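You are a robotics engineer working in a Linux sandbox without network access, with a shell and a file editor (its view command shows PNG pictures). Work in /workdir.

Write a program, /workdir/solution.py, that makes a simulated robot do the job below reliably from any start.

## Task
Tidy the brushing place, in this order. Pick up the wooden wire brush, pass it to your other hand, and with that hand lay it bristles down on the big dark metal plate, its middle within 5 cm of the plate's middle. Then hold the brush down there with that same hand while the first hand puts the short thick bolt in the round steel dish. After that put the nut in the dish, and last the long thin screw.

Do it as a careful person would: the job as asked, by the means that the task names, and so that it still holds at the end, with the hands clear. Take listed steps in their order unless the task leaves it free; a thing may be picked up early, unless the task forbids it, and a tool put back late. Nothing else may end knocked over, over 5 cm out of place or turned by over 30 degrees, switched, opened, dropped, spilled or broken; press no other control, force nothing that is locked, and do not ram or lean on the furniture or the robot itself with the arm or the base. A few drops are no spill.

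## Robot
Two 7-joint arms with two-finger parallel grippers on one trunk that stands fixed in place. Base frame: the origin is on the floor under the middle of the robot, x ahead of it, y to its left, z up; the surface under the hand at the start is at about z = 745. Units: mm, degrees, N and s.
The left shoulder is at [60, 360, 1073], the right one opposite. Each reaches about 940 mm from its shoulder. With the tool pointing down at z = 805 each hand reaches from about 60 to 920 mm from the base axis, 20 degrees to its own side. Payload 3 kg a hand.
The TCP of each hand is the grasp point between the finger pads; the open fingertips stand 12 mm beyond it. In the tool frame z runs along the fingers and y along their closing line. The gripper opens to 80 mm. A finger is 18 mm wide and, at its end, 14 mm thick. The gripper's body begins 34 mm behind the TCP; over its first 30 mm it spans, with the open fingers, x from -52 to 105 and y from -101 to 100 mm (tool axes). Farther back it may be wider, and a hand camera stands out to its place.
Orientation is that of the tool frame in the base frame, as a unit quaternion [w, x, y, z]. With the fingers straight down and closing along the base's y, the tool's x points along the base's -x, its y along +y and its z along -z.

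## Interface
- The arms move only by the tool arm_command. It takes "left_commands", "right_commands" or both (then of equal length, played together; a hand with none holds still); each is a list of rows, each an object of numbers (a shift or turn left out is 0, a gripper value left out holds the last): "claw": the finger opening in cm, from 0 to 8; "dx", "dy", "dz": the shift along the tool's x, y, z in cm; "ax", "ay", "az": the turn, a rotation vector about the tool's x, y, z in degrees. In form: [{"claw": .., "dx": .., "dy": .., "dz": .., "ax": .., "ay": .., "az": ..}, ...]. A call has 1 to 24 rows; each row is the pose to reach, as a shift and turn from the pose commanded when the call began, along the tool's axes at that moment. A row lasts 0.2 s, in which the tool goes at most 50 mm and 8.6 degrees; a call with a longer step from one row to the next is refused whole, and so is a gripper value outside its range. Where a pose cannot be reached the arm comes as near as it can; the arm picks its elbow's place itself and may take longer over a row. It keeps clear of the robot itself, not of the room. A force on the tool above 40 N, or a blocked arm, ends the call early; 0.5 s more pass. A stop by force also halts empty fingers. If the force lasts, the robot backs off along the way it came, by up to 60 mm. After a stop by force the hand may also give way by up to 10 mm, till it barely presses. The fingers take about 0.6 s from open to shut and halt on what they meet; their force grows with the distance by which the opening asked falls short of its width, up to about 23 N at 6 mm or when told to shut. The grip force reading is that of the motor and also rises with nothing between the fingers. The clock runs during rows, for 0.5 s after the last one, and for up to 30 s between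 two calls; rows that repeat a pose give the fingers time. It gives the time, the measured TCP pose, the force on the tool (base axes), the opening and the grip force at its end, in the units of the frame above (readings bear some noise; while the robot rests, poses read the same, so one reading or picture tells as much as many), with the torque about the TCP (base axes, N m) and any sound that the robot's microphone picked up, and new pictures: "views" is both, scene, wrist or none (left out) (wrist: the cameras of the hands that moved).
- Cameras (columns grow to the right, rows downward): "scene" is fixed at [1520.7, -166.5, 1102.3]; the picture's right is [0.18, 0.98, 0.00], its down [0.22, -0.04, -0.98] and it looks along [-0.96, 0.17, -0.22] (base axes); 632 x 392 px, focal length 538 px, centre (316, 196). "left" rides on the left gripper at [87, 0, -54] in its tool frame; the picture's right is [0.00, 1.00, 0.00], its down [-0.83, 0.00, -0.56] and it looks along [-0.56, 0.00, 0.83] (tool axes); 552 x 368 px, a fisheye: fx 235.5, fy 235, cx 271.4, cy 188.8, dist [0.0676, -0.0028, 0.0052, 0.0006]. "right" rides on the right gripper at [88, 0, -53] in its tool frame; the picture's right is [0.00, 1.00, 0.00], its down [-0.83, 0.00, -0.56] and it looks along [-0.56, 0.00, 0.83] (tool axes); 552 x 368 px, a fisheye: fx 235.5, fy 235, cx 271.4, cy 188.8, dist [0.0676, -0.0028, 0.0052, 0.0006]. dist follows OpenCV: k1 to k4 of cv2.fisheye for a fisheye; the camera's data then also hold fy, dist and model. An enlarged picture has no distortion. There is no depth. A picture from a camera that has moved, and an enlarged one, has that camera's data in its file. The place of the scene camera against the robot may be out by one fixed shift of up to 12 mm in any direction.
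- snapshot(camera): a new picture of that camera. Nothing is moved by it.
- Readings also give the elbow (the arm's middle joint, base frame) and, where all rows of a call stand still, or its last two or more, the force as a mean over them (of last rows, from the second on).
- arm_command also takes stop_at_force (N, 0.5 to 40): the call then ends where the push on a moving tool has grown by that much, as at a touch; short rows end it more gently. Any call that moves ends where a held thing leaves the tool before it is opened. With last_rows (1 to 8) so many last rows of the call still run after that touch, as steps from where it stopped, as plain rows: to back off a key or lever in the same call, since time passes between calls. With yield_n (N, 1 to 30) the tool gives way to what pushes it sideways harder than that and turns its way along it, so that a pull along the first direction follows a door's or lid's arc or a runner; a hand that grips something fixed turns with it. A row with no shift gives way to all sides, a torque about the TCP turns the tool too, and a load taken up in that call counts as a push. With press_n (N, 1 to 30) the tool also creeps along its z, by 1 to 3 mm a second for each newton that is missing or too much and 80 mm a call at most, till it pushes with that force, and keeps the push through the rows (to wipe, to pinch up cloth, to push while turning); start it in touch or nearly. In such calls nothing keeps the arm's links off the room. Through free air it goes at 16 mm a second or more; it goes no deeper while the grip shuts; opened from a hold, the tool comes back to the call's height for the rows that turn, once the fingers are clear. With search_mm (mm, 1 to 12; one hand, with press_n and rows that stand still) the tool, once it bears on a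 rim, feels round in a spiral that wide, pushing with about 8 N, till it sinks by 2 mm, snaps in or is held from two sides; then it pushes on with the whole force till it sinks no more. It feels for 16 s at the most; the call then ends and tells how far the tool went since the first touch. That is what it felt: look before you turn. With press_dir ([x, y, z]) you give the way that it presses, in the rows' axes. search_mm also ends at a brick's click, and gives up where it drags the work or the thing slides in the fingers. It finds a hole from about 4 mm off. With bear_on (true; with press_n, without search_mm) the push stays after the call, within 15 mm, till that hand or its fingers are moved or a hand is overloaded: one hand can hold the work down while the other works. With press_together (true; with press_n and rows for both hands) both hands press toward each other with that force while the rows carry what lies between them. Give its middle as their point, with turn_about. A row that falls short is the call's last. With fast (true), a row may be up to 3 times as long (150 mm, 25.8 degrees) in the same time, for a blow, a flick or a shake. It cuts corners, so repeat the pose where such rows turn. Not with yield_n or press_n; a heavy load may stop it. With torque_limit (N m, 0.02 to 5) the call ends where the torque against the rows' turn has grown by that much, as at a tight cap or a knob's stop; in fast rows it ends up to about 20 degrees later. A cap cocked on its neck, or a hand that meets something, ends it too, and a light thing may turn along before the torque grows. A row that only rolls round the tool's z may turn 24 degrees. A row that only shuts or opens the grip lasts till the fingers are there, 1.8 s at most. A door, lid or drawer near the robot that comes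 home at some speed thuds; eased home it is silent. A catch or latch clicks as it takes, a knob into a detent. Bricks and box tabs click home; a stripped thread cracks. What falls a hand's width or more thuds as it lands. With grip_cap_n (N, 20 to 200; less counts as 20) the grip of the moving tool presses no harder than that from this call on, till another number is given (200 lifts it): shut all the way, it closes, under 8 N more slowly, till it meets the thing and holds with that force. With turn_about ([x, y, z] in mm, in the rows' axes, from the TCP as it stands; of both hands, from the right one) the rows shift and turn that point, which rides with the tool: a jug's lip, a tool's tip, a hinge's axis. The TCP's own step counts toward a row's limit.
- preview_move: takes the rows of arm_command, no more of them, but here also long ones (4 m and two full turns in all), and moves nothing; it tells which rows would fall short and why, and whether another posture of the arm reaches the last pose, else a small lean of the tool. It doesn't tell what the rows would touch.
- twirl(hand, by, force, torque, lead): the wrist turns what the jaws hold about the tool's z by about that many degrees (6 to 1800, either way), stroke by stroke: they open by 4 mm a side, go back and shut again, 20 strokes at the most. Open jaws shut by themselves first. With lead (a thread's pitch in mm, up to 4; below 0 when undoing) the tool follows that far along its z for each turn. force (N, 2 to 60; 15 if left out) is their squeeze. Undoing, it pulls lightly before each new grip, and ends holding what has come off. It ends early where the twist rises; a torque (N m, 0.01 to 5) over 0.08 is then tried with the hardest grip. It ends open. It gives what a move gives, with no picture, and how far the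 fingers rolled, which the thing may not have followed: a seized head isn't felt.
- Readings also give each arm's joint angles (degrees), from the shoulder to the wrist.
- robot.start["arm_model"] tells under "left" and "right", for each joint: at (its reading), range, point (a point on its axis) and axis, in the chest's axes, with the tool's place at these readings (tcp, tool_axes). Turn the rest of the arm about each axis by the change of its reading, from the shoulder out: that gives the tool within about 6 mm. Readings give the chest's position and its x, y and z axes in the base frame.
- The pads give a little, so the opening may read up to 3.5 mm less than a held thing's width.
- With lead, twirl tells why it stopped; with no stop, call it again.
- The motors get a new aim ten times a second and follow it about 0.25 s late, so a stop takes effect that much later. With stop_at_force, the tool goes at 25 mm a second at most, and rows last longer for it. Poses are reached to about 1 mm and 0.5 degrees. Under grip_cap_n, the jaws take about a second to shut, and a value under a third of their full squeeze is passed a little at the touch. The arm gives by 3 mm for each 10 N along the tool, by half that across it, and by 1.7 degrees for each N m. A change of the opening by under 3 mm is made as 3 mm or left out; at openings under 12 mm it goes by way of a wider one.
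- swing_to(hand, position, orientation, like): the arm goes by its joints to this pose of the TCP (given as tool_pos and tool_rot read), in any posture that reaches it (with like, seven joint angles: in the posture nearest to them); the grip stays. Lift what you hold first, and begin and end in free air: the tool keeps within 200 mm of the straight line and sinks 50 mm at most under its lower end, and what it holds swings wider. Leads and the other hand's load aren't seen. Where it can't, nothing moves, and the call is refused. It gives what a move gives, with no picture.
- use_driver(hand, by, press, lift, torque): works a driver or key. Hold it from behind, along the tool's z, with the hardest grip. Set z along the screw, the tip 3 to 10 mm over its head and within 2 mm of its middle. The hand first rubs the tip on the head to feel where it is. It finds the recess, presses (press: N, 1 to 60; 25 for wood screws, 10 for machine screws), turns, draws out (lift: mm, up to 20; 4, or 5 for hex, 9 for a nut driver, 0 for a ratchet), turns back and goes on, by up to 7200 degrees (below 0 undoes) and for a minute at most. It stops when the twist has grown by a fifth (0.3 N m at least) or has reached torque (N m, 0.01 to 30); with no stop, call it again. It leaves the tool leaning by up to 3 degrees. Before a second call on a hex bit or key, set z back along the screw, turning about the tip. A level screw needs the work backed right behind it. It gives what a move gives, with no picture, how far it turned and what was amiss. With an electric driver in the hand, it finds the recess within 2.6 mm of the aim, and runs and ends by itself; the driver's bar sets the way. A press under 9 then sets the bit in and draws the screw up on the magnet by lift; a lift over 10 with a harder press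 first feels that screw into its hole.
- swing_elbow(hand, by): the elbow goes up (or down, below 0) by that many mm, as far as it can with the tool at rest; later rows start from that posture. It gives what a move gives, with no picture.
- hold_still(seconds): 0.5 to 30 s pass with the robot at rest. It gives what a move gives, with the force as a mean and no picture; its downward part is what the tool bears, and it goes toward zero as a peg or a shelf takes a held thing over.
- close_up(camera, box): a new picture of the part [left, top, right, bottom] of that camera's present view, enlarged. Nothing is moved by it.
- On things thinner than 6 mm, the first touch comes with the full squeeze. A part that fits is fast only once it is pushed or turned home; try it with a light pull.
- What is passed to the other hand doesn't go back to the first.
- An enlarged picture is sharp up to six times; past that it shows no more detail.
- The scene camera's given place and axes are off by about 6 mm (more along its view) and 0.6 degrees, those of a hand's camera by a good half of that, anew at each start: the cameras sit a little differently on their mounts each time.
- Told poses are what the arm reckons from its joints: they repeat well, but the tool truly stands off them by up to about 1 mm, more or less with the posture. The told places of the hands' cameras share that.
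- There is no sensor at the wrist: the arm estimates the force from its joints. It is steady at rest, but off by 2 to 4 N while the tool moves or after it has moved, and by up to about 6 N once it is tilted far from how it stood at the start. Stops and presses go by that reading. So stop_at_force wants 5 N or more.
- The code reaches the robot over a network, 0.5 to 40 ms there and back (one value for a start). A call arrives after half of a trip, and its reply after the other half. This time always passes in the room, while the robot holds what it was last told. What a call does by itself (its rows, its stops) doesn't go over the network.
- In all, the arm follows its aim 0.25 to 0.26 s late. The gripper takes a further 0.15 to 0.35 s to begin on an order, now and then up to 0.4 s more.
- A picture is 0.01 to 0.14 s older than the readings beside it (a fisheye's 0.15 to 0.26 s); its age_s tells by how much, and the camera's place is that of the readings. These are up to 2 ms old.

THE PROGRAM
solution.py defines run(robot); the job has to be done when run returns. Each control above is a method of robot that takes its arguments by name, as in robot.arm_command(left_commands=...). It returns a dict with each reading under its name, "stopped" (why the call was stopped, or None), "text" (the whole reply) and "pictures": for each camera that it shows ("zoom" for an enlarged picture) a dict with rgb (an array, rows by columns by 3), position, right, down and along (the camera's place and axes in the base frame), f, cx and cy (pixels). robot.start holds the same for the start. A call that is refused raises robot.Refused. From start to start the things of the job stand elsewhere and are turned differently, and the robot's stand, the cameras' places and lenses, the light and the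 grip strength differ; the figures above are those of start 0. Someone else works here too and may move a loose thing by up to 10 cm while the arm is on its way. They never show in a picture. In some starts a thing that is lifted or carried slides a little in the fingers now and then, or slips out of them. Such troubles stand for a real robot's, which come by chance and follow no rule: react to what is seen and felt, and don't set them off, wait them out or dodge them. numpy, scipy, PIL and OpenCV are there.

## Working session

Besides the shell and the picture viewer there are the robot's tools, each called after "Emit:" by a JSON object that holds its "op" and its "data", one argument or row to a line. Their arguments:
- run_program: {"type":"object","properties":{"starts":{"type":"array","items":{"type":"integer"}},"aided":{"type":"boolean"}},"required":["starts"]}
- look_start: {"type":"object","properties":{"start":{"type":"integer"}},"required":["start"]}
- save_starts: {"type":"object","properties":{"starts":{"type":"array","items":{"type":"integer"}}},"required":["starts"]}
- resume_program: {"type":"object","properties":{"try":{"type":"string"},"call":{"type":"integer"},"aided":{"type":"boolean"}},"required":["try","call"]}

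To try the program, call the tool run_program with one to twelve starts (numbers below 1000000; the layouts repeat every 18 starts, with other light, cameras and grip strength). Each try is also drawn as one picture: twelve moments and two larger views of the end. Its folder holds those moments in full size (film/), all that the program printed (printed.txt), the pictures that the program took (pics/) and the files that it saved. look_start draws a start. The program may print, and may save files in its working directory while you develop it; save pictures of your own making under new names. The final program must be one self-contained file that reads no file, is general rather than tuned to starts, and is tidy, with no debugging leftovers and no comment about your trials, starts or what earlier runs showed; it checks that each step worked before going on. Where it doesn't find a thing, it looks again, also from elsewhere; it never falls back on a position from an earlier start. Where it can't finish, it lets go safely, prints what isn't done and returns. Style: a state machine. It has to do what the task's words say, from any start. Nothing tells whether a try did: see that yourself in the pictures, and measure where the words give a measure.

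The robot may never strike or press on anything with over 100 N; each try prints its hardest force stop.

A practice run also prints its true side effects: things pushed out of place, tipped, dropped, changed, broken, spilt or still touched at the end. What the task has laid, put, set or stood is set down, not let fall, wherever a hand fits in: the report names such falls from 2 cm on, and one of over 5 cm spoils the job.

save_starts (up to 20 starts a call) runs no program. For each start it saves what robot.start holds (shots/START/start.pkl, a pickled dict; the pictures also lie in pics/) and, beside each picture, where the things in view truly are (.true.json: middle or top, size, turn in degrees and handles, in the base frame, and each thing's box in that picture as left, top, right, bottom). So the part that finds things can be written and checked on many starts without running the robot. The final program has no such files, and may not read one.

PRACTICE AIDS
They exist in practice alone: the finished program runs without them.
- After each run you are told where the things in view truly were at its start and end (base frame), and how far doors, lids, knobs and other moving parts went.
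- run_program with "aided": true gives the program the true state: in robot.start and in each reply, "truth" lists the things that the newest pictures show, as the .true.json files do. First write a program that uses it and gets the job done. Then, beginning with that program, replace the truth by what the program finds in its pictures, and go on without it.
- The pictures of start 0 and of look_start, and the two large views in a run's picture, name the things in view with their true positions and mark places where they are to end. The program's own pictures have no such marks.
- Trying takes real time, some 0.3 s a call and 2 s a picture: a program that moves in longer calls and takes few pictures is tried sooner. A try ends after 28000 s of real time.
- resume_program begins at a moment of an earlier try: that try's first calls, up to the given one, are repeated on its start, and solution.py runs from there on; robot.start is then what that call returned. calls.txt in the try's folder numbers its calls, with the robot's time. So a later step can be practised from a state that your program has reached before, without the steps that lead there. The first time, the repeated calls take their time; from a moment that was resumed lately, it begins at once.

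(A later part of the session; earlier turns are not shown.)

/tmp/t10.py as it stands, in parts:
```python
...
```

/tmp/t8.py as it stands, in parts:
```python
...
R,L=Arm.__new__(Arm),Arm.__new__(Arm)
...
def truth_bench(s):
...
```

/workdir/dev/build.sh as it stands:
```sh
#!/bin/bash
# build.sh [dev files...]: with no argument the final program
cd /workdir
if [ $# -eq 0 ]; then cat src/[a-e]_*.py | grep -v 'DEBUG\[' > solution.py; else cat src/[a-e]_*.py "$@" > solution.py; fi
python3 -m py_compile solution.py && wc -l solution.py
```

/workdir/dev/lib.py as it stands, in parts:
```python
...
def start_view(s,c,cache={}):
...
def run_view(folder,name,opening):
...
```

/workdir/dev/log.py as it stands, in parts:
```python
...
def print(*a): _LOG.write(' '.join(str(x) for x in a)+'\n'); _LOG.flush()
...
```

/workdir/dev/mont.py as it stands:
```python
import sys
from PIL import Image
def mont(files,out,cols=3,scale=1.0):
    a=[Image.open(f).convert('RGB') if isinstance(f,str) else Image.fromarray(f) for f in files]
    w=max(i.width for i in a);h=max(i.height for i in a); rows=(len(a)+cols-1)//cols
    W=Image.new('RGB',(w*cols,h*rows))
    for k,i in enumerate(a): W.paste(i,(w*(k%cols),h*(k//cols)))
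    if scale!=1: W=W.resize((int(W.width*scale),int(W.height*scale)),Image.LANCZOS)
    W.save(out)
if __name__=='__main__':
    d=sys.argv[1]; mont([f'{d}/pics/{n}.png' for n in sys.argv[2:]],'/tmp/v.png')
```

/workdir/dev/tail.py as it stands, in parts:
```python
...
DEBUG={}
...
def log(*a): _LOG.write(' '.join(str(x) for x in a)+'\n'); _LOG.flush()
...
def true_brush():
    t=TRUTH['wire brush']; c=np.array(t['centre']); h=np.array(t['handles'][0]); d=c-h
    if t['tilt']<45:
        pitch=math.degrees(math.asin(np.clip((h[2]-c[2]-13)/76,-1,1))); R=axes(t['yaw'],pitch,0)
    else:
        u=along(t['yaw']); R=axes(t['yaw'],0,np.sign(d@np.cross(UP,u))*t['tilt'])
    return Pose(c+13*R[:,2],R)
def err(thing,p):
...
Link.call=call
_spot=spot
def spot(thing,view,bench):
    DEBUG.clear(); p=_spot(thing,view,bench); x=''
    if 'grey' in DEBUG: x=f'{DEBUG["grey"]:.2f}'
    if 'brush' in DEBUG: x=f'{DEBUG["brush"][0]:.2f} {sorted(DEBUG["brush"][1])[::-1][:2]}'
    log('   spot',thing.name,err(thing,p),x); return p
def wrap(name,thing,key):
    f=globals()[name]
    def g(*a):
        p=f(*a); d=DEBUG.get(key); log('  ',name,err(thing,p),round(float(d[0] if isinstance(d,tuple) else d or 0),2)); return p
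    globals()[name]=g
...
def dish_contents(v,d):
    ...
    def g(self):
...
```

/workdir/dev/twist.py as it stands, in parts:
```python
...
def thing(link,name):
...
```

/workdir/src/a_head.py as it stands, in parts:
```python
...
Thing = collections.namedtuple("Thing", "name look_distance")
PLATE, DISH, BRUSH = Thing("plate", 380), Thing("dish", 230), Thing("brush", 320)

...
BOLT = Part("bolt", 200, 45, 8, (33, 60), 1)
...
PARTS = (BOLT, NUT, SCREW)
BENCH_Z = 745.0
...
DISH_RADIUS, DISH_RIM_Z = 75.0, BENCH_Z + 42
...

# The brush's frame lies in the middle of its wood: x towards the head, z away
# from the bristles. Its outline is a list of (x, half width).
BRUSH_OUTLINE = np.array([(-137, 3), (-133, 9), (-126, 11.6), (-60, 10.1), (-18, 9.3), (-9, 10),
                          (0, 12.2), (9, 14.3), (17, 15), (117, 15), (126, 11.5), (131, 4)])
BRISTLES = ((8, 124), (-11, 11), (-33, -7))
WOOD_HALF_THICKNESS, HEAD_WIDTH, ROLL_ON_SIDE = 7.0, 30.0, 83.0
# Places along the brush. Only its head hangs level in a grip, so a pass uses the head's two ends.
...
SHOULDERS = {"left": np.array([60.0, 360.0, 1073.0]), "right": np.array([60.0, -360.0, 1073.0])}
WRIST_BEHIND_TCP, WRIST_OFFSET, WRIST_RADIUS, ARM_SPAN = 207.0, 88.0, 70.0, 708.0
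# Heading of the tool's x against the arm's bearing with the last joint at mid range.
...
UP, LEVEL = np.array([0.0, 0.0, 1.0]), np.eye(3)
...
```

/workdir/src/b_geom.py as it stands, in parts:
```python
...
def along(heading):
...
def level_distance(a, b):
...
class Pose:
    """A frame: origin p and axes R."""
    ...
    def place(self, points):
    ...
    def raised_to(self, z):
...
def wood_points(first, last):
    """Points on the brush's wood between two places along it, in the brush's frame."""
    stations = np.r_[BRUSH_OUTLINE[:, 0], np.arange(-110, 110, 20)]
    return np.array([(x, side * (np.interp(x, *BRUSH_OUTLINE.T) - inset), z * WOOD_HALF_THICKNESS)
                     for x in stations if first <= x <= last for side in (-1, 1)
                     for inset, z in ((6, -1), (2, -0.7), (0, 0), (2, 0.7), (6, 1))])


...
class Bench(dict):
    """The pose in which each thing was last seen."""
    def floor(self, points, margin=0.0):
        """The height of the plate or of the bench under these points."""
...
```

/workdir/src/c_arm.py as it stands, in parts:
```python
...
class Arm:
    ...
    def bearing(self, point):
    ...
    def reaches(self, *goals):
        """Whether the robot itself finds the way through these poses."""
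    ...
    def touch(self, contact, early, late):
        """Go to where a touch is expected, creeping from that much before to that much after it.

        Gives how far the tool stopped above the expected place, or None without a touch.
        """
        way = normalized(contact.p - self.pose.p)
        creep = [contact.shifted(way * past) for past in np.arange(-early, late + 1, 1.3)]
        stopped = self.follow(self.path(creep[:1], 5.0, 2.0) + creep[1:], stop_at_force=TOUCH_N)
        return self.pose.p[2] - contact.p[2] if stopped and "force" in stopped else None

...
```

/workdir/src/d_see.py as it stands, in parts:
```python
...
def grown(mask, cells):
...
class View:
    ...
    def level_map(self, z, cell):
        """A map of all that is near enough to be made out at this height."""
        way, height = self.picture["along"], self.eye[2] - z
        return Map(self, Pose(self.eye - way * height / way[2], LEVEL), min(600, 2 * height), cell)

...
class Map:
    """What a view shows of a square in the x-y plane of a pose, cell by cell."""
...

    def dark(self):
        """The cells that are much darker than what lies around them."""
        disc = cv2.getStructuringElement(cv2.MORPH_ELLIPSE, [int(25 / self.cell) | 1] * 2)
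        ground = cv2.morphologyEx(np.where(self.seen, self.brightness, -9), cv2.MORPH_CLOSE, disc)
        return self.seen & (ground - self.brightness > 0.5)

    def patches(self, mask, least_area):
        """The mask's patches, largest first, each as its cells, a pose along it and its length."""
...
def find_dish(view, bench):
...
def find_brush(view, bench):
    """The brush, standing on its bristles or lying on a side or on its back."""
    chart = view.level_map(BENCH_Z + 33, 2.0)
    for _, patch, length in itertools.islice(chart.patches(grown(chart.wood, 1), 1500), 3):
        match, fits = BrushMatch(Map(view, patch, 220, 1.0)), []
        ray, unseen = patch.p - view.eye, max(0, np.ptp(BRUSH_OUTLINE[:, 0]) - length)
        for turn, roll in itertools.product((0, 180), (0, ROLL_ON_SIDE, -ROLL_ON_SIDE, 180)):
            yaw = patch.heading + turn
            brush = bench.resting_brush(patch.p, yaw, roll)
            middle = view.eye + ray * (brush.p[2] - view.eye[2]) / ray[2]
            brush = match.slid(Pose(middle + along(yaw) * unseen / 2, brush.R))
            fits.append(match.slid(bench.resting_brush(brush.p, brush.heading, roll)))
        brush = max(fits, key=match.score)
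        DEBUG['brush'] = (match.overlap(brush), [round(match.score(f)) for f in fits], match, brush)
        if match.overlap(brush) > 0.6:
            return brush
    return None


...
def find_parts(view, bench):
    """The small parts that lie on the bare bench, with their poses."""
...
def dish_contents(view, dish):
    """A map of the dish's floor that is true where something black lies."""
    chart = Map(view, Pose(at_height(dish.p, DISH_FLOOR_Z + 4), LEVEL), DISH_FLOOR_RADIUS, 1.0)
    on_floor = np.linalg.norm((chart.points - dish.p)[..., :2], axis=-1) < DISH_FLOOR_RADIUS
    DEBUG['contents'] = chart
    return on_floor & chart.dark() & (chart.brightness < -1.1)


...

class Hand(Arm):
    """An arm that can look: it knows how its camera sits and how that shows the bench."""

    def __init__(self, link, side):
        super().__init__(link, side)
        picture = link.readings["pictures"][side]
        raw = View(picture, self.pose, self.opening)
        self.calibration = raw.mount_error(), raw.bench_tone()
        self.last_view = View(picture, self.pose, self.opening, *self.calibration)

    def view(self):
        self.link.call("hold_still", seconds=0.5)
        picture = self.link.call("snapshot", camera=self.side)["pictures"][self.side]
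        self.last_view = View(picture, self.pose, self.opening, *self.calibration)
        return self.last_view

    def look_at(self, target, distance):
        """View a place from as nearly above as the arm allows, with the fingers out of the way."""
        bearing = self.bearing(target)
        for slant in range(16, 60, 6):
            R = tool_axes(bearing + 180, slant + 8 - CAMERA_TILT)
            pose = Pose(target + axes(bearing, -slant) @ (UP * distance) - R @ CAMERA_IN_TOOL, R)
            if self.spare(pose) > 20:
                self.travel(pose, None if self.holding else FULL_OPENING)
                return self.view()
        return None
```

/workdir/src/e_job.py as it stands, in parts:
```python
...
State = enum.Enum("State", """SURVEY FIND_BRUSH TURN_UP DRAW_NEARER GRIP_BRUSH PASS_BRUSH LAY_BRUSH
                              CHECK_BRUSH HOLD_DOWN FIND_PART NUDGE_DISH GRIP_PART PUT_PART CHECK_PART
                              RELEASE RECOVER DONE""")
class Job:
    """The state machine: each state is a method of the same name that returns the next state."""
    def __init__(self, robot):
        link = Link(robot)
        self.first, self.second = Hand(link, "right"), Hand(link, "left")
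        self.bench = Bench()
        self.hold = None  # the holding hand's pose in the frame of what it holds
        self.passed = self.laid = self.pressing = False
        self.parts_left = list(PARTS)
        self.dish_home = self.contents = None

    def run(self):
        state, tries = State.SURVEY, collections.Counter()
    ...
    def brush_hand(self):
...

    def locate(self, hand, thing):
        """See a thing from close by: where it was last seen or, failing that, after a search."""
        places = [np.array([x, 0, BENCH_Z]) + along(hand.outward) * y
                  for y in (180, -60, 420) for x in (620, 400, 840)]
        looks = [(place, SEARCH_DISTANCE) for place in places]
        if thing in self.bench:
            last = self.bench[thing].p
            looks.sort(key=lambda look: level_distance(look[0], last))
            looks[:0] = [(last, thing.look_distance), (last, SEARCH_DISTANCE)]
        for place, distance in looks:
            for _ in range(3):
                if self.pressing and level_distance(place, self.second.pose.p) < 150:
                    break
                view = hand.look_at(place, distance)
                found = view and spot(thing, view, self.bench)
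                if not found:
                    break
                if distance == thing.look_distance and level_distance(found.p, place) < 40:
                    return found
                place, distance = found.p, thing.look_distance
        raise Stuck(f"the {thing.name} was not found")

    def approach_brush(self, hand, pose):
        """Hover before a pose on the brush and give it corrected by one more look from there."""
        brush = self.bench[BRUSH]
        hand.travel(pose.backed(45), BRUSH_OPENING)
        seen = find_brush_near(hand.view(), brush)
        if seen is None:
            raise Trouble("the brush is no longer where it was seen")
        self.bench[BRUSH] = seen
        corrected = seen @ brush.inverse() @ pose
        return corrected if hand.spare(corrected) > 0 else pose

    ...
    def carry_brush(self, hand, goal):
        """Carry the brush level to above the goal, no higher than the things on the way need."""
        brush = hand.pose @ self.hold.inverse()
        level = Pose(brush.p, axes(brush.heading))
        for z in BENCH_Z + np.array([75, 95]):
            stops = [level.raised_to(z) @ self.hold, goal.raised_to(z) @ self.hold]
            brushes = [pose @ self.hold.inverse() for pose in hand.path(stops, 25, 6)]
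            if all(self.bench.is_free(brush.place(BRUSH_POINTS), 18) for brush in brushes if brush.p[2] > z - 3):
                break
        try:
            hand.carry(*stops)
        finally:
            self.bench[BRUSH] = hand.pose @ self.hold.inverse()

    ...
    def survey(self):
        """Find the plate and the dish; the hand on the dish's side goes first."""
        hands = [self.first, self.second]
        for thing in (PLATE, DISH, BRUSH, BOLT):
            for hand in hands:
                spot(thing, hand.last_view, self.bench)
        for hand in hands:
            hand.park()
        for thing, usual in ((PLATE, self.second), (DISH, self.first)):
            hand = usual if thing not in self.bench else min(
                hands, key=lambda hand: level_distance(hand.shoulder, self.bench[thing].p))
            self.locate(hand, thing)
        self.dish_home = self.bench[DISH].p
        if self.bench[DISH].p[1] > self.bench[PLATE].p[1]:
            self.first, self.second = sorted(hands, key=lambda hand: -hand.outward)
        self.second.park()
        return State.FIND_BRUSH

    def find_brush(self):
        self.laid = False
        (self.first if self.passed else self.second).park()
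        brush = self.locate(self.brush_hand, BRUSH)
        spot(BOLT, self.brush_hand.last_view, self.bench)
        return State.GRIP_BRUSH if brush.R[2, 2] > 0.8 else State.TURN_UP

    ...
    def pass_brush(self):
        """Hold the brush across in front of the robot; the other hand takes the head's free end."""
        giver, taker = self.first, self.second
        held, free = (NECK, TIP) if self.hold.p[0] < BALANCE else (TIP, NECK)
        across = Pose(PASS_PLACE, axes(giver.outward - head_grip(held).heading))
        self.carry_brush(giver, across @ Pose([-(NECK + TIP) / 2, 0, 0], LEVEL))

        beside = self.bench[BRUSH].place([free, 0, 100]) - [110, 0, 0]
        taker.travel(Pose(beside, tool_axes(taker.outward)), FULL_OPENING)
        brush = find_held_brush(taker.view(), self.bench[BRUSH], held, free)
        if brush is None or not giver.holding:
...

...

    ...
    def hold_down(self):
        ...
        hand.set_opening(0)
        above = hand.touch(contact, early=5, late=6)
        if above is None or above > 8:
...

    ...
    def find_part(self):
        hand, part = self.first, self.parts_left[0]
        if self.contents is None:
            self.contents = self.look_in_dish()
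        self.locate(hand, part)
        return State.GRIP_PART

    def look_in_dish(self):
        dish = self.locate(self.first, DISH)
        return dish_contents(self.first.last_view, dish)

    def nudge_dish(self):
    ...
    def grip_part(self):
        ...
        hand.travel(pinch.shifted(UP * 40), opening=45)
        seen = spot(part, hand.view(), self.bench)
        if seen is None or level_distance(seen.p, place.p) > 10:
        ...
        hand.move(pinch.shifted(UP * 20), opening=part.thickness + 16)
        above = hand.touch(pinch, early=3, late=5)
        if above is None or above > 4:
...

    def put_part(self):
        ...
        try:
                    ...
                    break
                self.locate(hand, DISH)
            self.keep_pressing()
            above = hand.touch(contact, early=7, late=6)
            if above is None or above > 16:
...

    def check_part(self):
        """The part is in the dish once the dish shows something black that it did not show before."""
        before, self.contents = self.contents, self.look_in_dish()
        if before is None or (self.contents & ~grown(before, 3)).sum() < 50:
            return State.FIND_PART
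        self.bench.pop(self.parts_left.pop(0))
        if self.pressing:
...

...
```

View /tmp/v.png

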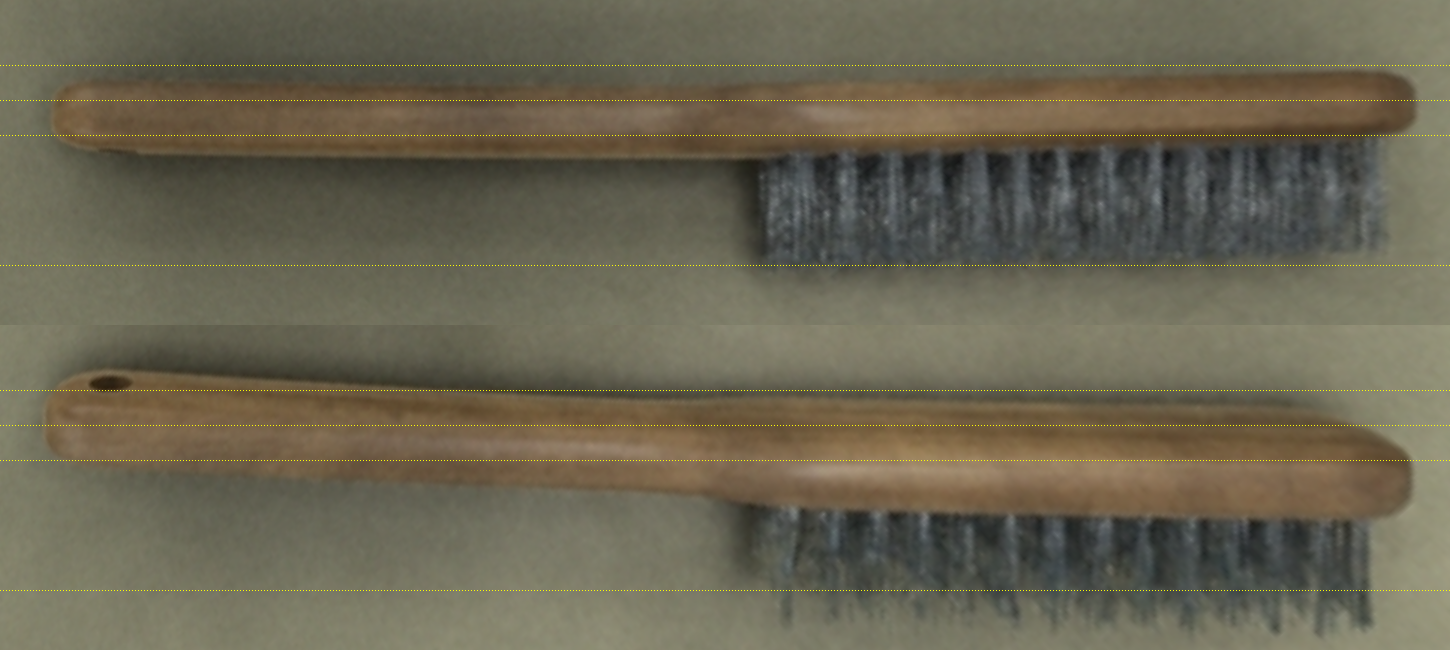

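```bash
cd /workdir && grep -h "40 N" -r runs/*/log.txt runs/*/printed.txt | cut -c1-300 | head; cat runs/011_start3/printed.txt; cat /tmp/t8.py; cat /tmp/t2.py
```

```text
     stop: stopped in row 9 (right hand): the force on the tool passed its limit at 40 N (the reading F [1.0, -0.6, 1.5] [2.0, -0.6, -1.0]
move right [ 442. -377.  754.] err [-0.7  0.7  3.6] 0.0 stopped in row 2 (right hand): the force on the tool passed its limit at 40 N (the readings are from after the stop); the commanded pose is now the measured one F [-2.6, -0.8, 0.1] T [0.2, -0.19, 0.01] w 31.8 [-21.0, 21.0, 10.5, 154.1, -36.2, 6
stopped in row 2 (right hand): the force on the tool passed its limit at 40 N (the readings are from after the stop); the commanded pose is now the measured one
move right [ 538. -280.  754.] err [-0.9  0.1  3.3] 0.1 stopped in row 2 (right hand): the force on the tool passed its limit at 40 N (the readings are from after the stop); the commanded pose is now the measured one F [1.8, -2.4, 0.5] T [0.02, 0.1, -0.04] w 31.5 [-14.2, 29.8, 18.7, 136.3, -31.4, 17
stopped in row 2 (right hand): the force on the tool passed its limit at 40 N (the readings are from after the stop); the commanded pose is now the measured one
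Stopped because the nut was not found. Not done: putting the nut in the dish, putting the screw in the dish.
exec(open('/workdir/dev/lib.py').read())
import time
names={PLATE:'cast plate',DISH:'steel parts dish',BRUSH:'wire brush',BOLT:'short bolt',NUT:'steel nut',SCREW:'75 mm screw'}
R,L=Arm.__new__(Arm),Arm.__new__(Arm)
for a,side in((R,'right'),(L,'left')): a.side=side;a.shoulder=SHOULDERS[side];a.outward=math.copysign(90,a.shoulder[1])
def truth_bench(s):
    th={}
    for k in (s,s+18,s+36): th={**shot(k)[1],**th}
    b=Bench()
    for t,n in names.items():
        if n in th: b[t]=Pose(th[n]['centre'],axes(th[n]['yaw']))
    b[BRUSH]=b[BRUSH].raised_to(778); b[PLATE]=b[PLATE].raised_to(PLATE_Z); return b
def ang(p): 
    e=Rotation.from_matrix(p.R@np.diag([1,-1,-1.])).as_euler('ZYX',degrees=True); return e.round().astype(int)
if __name__=='__main__':
  for s in range(18):
    b=truth_bench(s); t=time.time()
    g=plan_head_grip(R,b); h=b[BRUSH].inverse()@g; free=TIP if h.p[0]<50 else NECK
    out=f'{s:2d} grip s{h.p[0]:.0f} {ang(g)} sp{R.spare(g):.0f}'
    for fr in (free,NECK+TIP-free):
        hold=head_grip(fr); c=plan_lay(L,b,hold)
        if c is None: out+=' | NO LAY'; continue
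        br=c@hold.inverse(); pr=plan_press(L,br)
        out+=f' | lay{fr:.0f} h{ang(c)[0]} off{level_distance(br.p,b[PLATE].p):.0f} sp{L.spare(c):.0f} press s{br.inverse().place(pr.p)[0]:.0f} {ang(pr)[:2]} sp{L.spare(pr):.0f} dbolt{level_distance(pr.p,b[BOLT].p):.0f}'
    for part in PARTS:
        p=plan_pinch(R,b,part) if part in b else None; out+=f' | {ang(p)[:2] if p else None}'
    d=plan_in_dish(R,b[DISH],b[DISH].p,DISH_FLOOR_Z); out+=f' | dish {ang(d)[1]} {level_distance(d.p,b[DISH].p):.0f} sp{R.spare(d):.0f}'
    print(out,f'{time.time()-t:.1f}s')
exec(open('/workdir/dev/lib.py').read())
import time
lo,hi=int(sys.argv[1]),int(sys.argv[2])
for s in range(lo,hi):
    out=f'{s:2d} '
    L,th,_=start_view(s,'left'); R,_,_=start_view(s,'right'); b=Bench()
    t=time.time()
    for nm,v in (('L',L),('R',R)):
        p=find_plate(v); T=th['cast plate']
        out+=f"P{nm} {DEBUG['plate']:.2f} "+(f"{level_distance(p.p,T['centre']):3.0f} {(p.heading-T['yaw']+90)%180-90:3.0f}|" if p else '  -   -|')
        if nm=='L': b.plate=p
    for nm,v in (('L',L),('R',R)):
        p=find_dish(v); T=th.get('steel parts dish')
        out+=f"D{nm} {DEBUG['dish']:.2f} "+(f"{level_distance(p.p,T['centre']):3.0f}|" if p and T else '  -|')
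    for nm,v in (('L',L),('R',R)):
        DEBUG['brush']=(0,[0]); p=find_brush(v,b); T=th['wire brush']
        sc=sorted(DEBUG['brush'][1])[::-1]+[0]
        out+=f"B{nm} {DEBUG['brush'][0]:.2f} {sc[1]/max(sc[0],1):.2f} "+(f"{level_distance(p.p,T['centre']):3.0f} {wrapped(p.heading-T['yaw']):4.1f} r{p.angles[2]:.0f}|" if p else '  -|')
    ps=find_parts(R,b)
    for k,n in zip(PARTS,('short bolt','steel nut','75 mm screw')):
        out+=(f" {level_distance(ps[k].p,th[n]['centre']):.1f}" if k in ps and n in th else ' -' if k not in ps else ' ?')
    ex=[(round(l),round(a),round(al,2)) for p,l,a,al,se in DEBUG['parts'] if al>.4 and all(level_distance(p.p,q.p)>1 for q in ps.values())]
    out+=' '+' '.join(f'{l:.0f}/{a/l:.0f}/{al:.2f}' for k in PARTS if k in ps for p,l,a,al,se in DEBUG['parts'] if p is ps[k])+f' X{len(ex)}'
    print(out,f'{time.time()-t:.1f}s',flush=True)
```

```bash
cd /workdir && python3 dev/mont.py runs/011_start0 152_right 155_right 159_right 162_right 165_right 169_right
```

```text
(no output)
```

View /tmp/v.png

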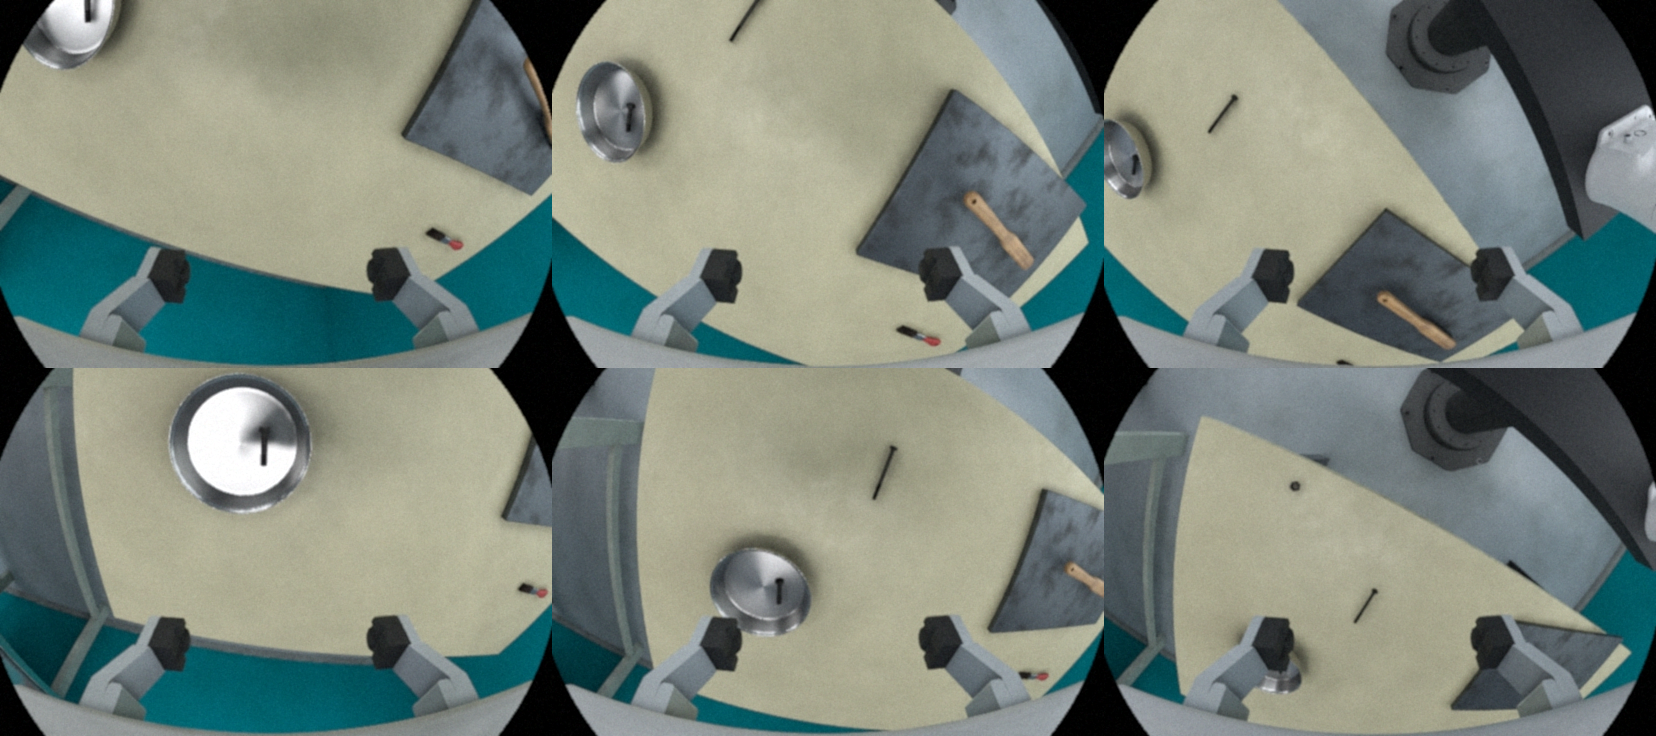

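```bash
cd /workdir && cat > /tmp/t12.py <<'E'
exec(open('/tmp/t8.py').read().split("if __name__")[0])
good=[];bad=[]
for s in range(0,54):
    b=truth_bench(s%18)
    for c in ('left','right'):
        v,th,_=start_view(s,c)
        chart = v.level_map(BENCH_Z + 4, 1.0)
        for cells, pose, length in chart.patches(chart.dark(), 60):
            if length>95: continue
            lighter = chart.brightness > np.median(chart.brightness[cells]) + 0.4
            alone = (chart.bare & lighter)[grown(cells, 7) & ~grown(cells, 3)].mean()
            if alone > 0.6 and chart.seen[grown(cells, 3)].all() and b.floor(pose.p, 10) == BENCH_Z:
                for part in PARTS:
                    if part.seen_lengths[0] < length < part.seen_lengths[1] and cells.sum() / length < 2 * part.thickness:
                        ok=part in b and level_distance(b[part].p,pose.p)<20
                        (good if ok else bad).append((s,c[0],part.name,round(alone,2),round(length),round(cells.sum()/length,1),pose.p[:2].round().tolist(),round(np.linalg.norm(pose.p-v.eye))))
print(len(good),sorted(good,key=lambda g:g[3])[:12]); print(len(bad)); [print(x) for x in bad]
E
python3 /tmp/t12.py
```

```text
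295 [(15, 'l', 'screw', np.float64(0.91), 71, np.float64(5.8), [582.0, -178.0], 574), (10, 'l', 'screw', np.float64(0.95), 70, np.float64(5.6), [583.0, -224.0], 531), (8, 'l', 'nut', np.float64(0.97), 18, np.float64(11.0), [491.0, -143.0], 463), (41, 'l', 'screw', np.float64(0.97), 73, np.float64(9.2), [534.0, -176.0], 542), (37, 'l', 'screw', np.float64(0.98), 73, np.float64(5.8), [534.0, -281.0], 528), (53, 'l', 'screw', np.float64(0.99), 73, np.float64(7.1), [531.0, -277.0], 543), (0, 'l', 'screw', np.float64(1.0), 74, np.float64(7.5), [536.0, -128.0], 426), (0, 'l', 'bolt', np.float64(1.0), 46, np.float64(9.9), [621.0, -70.0], 407), (0, 'r', 'screw', np.float64(1.0), 74, np.float64(6.1), [536.0, -130.0], 333), (0, 'r', 'bolt', np.float64(1.0), 45, np.float64(9.2), [621.0, -70.0], 372), (1, 'l', 'screw', np.float64(1.0), 75, np.float64(6.6), [537.0, -284.0], 552), (1, 'l', 'bolt', np.float64(1.0), 46, np.float64(8.7), [622.0, -224.0], 561)]
17
(0, 'l', 'bolt', np.float64(0.8), 36, np.float64(12.8), [849.0, 465.0], 568)
(4, 'l', 'bolt', np.float64(0.84), 56, np.float64(15.5), [848.0, 323.0], 505)
(5, 'l', 'nut', np.float64(0.8), 24, np.float64(11.9), [850.0, 408.0], 570)
(8, 'l', 'bolt', np.float64(0.86), 55, np.float64(14.2), [895.0, 425.0], 576)
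(9, 'l', 'bolt', np.float64(0.86), 41, np.float64(15.3), [849.0, 374.0], 605)
(19, 'l', 'nut', np.float64(0.76), 23, np.float64(13.0), [850.0, 309.0], 515)
(24, 'l', 'bolt', np.float64(0.76), 38, np.float64(11.7), [848.0, 314.0], 471)
(28, 'l', 'bolt', np.float64(0.72), 38, np.float64(5.7), [264.0, 375.0], 431)
(29, 'l', 'bolt', np.float64(0.9), 56, np.float64(15.7), [799.0, 326.0], 530)
(32, 'l', 'bolt', np.float64(0.87), 39, np.float64(15.4), [897.0, 369.0], 577)
(36, 'l', 'bolt', np.float64(0.75), 44, np.float64(13.3), [849.0, 474.0], 631)
(41, 'l', 'bolt', np.float64(0.74), 39, np.float64(15.0), [853.0, 416.0], 486)
(42, 'r', 'nut', np.float64(1.0), 19, np.float64(10.0), [857.0, 313.0], 846)
(45, 'l', 'nut', np.float64(0.61), 16, np.float64(5.4), [857.0, 357.0], 520)
(49, 'l', 'bolt', np.float64(0.72), 39, np.float64(11.2), [848.0, 425.0], 658)
(52, 'l', 'bolt', np.float64(0.83), 39, np.float64(15.7), [901.0, 320.0], 592)
(53, 'l', 'bolt', np.float64(0.82), 54, np.float64(13.7), [844.0, 324.0], 592)
```

```bash
cd /workdir && python3 - <<'E'
import re
def sub(f,a,b,n=1):
    s=open(f).read(); assert s.count(a)>=1,(f,a); s=s.replace(a,b) if n==0 else s.replace(a,b,n); open(f,'w').write(s)
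A,B,C,D,E='src/a_head.py','src/b_geom.py','src/c_arm.py','src/d_see.py','src/e_job.py'
sub(A,'''# The brush's frame lies in the middle of its wood: x towards the head, z away
# from the bristles. Its outline is a list of (x, half width).''','''# The brush's frame lies in its wood, halfway along: x towards the head, z away from the
# bristles. Its outline is a list of (x, half width); the handle slopes up a little.''')
sub(A,'BRISTLES = ((8, 124), (-11, 11), (-33, -7))','BRISTLES = ((8, 124), (-11, 11), (-29.5, -6))')
sub(A,'WOOD_HALF_THICKNESS, HEAD_WIDTH, ROLL_ON_SIDE = 7.0, 30.0, 83.0','WOOD_HALF_THICKNESS, HANDLE_SLOPE, HEAD_WIDTH, ROLL_ON_SIDE = 6.4, 0.035, 30.0, 83.0')
sub(A,'Thing("dish", 230)','Thing("dish", 210)')
sub(A,'WRIST_BEHIND_TCP, WRIST','REACH = 950.0\nWRIST_BEHIND_TCP, WRIST')
sub(B,'''    return np.array([(x, side * (np.interp(x, *BRUSH_OUTLINE.T) - inset), z * WOOD_HALF_THICKNESS)
''','''    return np.array([(x, side * (np.interp(x, *BRUSH_OUTLINE.T) - inset),
                      z * WOOD_HALF_THICKNESS - min(x, 0) * HANDLE_SLOPE)
''')
sub(C,'np.arange(-early, late + 1, 1.3)','np.arange(-early, late + 1, 1.1)')
sub(D,'''        way, height = self.picture["along"], self.eye[2] - z
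        return Map(self, Pose(self.eye - way * height / way[2], LEVEL), min(600, 2 * height), cell)''',
'''        way = self.picture["along"]
        middle = self.eye + way * (z - self.eye[2]) / way[2]
        return Map(self, Pose(middle, LEVEL), min(600, 2 * (self.eye[2] - BENCH_Z)), cell)''')
sub(D,'''    def dark(self):
        """The cells that are much darker than what lies around them."""''','''    def dark(self, contrast):
        """The cells that are so much darker than what lies around them."""''')
sub(D,'ground - self.brightness > 0.5','ground - self.brightness > contrast')
sub(D,'chart.dark(), 60','chart.dark(0.5), 60')
sub(D,'on_floor & chart.dark() & (chart.brightness < -1.1)','on_floor & chart.dark(0.62)')
sub(D,'view.level_map(BENCH_Z + 33, 2.0)','view.level_map(BENCH_Z + 30, 2.0)')
s=open(D).read(); i=s.index('def spot('); j=s.index('class Hand(Arm)')
open(D,'w').write(s[:i]+'FINDERS = {PLATE: find_plate, DISH: find_dish, BRUSH: find_brush}\n\n\n'+s[j:])
sub(E,'''    def locate(self, hand, thing):''','''    def spot(self, hand, thing):
        """Look for a thing in a hand's newest view, and note the parts that the first hand reaches."""
        view = hand.last_view
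        found = {thing: FINDERS[thing](view, self.bench)} if thing in FINDERS else {}
        if hand is self.first:
            found.update((part, pose) for part, pose in find_parts(view, self.bench).items()
                         if level_distance(pose.p, hand.shoulder) < REACH)
        self.bench.update((thing, pose) for thing, pose in found.items() if pose is not None)
        return found.get(thing)

    def locate(self, hand, thing):''')
sub(E,'for y in (180, -60, 420) for x in (620, 400, 840)','for y in (180, -60, 420) for x in (400, 620, 840)')
sub(E,'''                view = hand.look_at(place, distance)
                found = view and spot(thing, view, self.bench)
''','''                found = hand.look_at(place, distance) and self.spot(hand, thing)
''')
sub(E,'''        for thing in (PLATE, DISH, BRUSH, BOLT):
            for hand in hands:
                spot(thing, hand.last_view, self.bench)
''','''        for thing, hand in itertools.product(FINDERS, hands):
            self.spot(hand, thing)
''')
sub(E,'''        self.dish_home = self.bench[DISH].p
''','''        self.dish_home = self.bench[DISH].p
        self.contents = dish_contents(hand.last_view, self.bench[DISH])
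''')
sub(E,'''        spot(BOLT, self.brush_hand.last_view, self.bench)
''','')
sub(E,'np.array([75, 95])','np.array([72, 92])')
sub(E,'place([free, 0, 100]) - [110, 0, 0]','place([free, 0, 75]) - [130, 0, 0]')
sub(E,'hand.touch(contact, early=5, late=6)','hand.touch(contact, early=5, late=8)')
sub(E,'''        hand, part = self.first, self.parts_left[0]
        if self.contents is None:
            self.contents = self.look_in_dish()
        self.locate(hand, part)
        return State.GRIP_PART

    def look_in_dish(self):
        dish = self.locate(self.first, DISH)
        return dish_contents(self.first.last_view, dish)
''','''        self.locate(self.first, self.parts_left[0])
        return State.GRIP_PART
''')
sub(E,'''        self.contents = None
        return State.FIND_PART
''','''        self.locate(hand, DISH)
        return State.FIND_PART
''')
sub(E,'seen = spot(part, hand.view(), self.bench)','hand.view()\n        seen = self.spot(hand, part)')
sub(E,'hand.touch(pinch, early=3, late=5)','hand.touch(pinch, early=5, late=5)')
sub(E,'''        """The part is in the dish once the dish shows something black that it did not show before."""
        before, self.contents = self.contents, self.look_in_dish()
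        if before is None or (self.contents & ~grown(before, 3)).sum() < 50:
            return State.FIND_PART
''','''        """The part is in the dish once that shows more black than before, from one of two places."""
        hand = self.first
        dish = self.locate(hand, DISH)
        contents = dish_contents(hand.last_view, dish)
        if not has_gained(contents, self.contents):
            view = hand.look_at(dish.p - along(hand.bearing(dish.p)) * 70, DISH.look_distance)
            contents = dish_contents(view or hand.last_view, dish)
        if not has_gained(contents, self.contents):
            return State.FIND_PART
        self.contents = contents
''')
sub(D,'''FINDERS = ''','''def has_gained(contents, before):
    """Whether a part has been added to the dish's contents, which may also have rolled about."""
    return (contents & ~grown(before, 3)).sum() - (before & ~grown(contents, 3)).sum() > 45


FINDERS = ''')
T='dev/tail.py'
sub(T,"(h[2]-c[2]-13)/76","(h[2]-c[2]-13)/76")
sub(T,"return Pose(c+13*R[:,2],R)","return Pose(c+9.5*R[:,2],R)")
s=open(T).read(); i=s.index('_spot=spot'); j=s.index('def wrap(')
open(T,'w').write(s[:i]+'''_spot=Job.spot
def spot(self,hand,thing):
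    DEBUG.clear(); p=_spot(self,hand,thing); x=''
    if 'grey' in DEBUG: x=f'{DEBUG["grey"]:.2f}'
    if 'brush' in DEBUG: x=f'{DEBUG["brush"][0]:.2f} {sorted(DEBUG["brush"][1])[::-1][:2]}'
    log('   spot',hand.side[0],thing.name,err(thing,p),x); return p
Job.spot=spot
'''+s[j:])
sub('/tmp/t8.py','raised_to(778)','raised_to(774.5)')
E
dev/build.sh dev/tail.py; python3 /tmp/t8.py; sed -i 's/819.5/816/; s/,821\]/,817.5]/' /tmp/t10.py; python3 /tmp/t10.py | grep -v "^\[-0\.[ 1]"; cat > /tmp/t13.py <<'E'
exec(open('/workdir/dev/lib.py').read())
for f,n,w in [('011_start3','079_right',6),('011_start3','125_right',13),('011_start0','140_right',6),('011_start0','184_right',13),('011_start0','206_right',4)]:
    v=run_view('/workdir/runs/'+f,n,w); d=find_dish(v,Bench()); print(d and d.p,DEBUG['grey'])
E
python3 /tmp/t13.py
```

```text
1229 solution.py
 0 grip s11 [-158   14    0] sp92 | lay101 h90 off0 sp90 press s60 [90  0] sp95 dbolt520 | lay11 h90 off0 sp104 press s60 [90  0] sp109 dbolt402 | [-90   0] | [-145    0] | [-90   0] | dish 0 0 sp90 0.1s
 1 grip s101 [-124   20    0] sp84 | lay11 h90 off0 sp118 press s60 [90  0] sp124 dbolt424 | lay101 h90 off0 sp105 press s60 [90  0] sp110 dbolt542 | [-90   0] | [-155    0] | [-90   0] | dish 0 0 sp76 0.1s
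 2 grip s101 [-168   20    0] sp91 | lay11 h90 off0 sp124 press s60 [90  0] sp129 dbolt340 | lay101 h90 off0 sp110 press s60 [90  0] sp115 dbolt456 | [-90   0] | [-140    0] | [-90   0] | dish 24 20 sp14 0.1s
 3 grip s101 [-171   20    0] sp92 | lay11 h90 off0 sp122 press s60 [90  0] sp127 dbolt336 | lay101 h90 off0 sp109 press s60 [90  0] sp114 dbolt456 | [-90   0] | [-112    0] | [-90   0] | dish 0 0 sp105 0.1s
[490.9 135.7 976. ] [490.9  45.4 920.7] [ 90.    0.3 -55.8]
[600.   67.3 812.7] [-90.   2.   0.]
cell y [-19.5  14.2] [-15.8  16.5]
[493.2 128.  974.6] [491.3  43.7 921.9] [ 84.1   2.3 -52.9]
[600.  -57.9 811.3] [90.   1.4  0. ]
cell y [-15.   18.8] [-16.5  15.8]
None 0.5
[ 590.2 -410.5  787. ] 0.6959777
[ 747.6 -240.2  787. ] 0.7378702
[ 746.4 -240.3  787. ] 0.7215143
[ 747.2 -240.5  787. ] 0.7264181Traceback (most recent call last):
  File "/tmp/t8.py", line 18, in <module>
    g=plan_head_grip(R,b); h=b[BRUSH].inverse()@g; free=TIP if h.p[0]<50 else NECK
                             ~~~~~~~~~~~~~~~~~~^~
  File "/workdir/src/b_geom.py", line 45, in __matmul__
    return Pose(self.place(other.p), self.R @ other.R)
                           ^^^^^^^
AttributeError: 'NoneType' object has no attribute 'p'
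```

```bash
cd /workdir && sed -i 's/((6, -1), (2, -0.7), (0, 0), (2, 0.7), (6, 1))/((1, -1), (0, -0.6), (0, 0), (3, 0.6), (7, 1))/' src/b_geom.py && python3 /tmp/t10.py | grep -v "^\[-0\.[ 1]"; cat > /tmp/t13.py <<'E'
exec(open('/workdir/dev/lib.py').read())
ims=[]
for f,n,w in [('011_start3','079_right',6),('011_start3','125_right',13),('011_start0','140_right',6),('011_start0','184_right',13),('011_start0','206_right',4)]:
    v=run_view('/workdir/runs/'+f,n,w); d=find_dish(v,Bench()); print(d and d.p,DEBUG['grey'])
    c=v.level_map(DISH_RIM_Z,2.0)
    im=np.clip(np.exp(c.tones)*170,0,255).astype(np.uint8); m=np.dstack([c.grey,c.bare,c.wood]).astype(np.uint8)*255
    ims.append(cv2.resize(np.vstack([im,m]),None,fx=1.4,fy=1.4))
mont(ims,'/tmp/v.png',cols=5)
E
python3 /tmp/t13.py
```

```text
[490.9 135.7 976. ] [490.9  45.4 920.7] [ 90.    0.3 -55.8]
[600.   63.  814.8] [-90.    0.3   0. ]
cell y [-19.5  14.2] [-18.  15.]
[493.2 128.  974.6] [491.3  43.7 921.9] [ 84.1   2.3 -52.9]
[600.  -57.4 816.2] [90.   2.2  0. ]
cell y [-15.   18.8] [-15.   17.2]
None 0.5
[ 590.2 -410.5  787. ] 0.6959777
[ 747.6 -240.2  787. ] 0.7378702
[ 746.4 -240.3  787. ] 0.7215143
[ 747.2 -240.5  787. ] 0.7264181
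```

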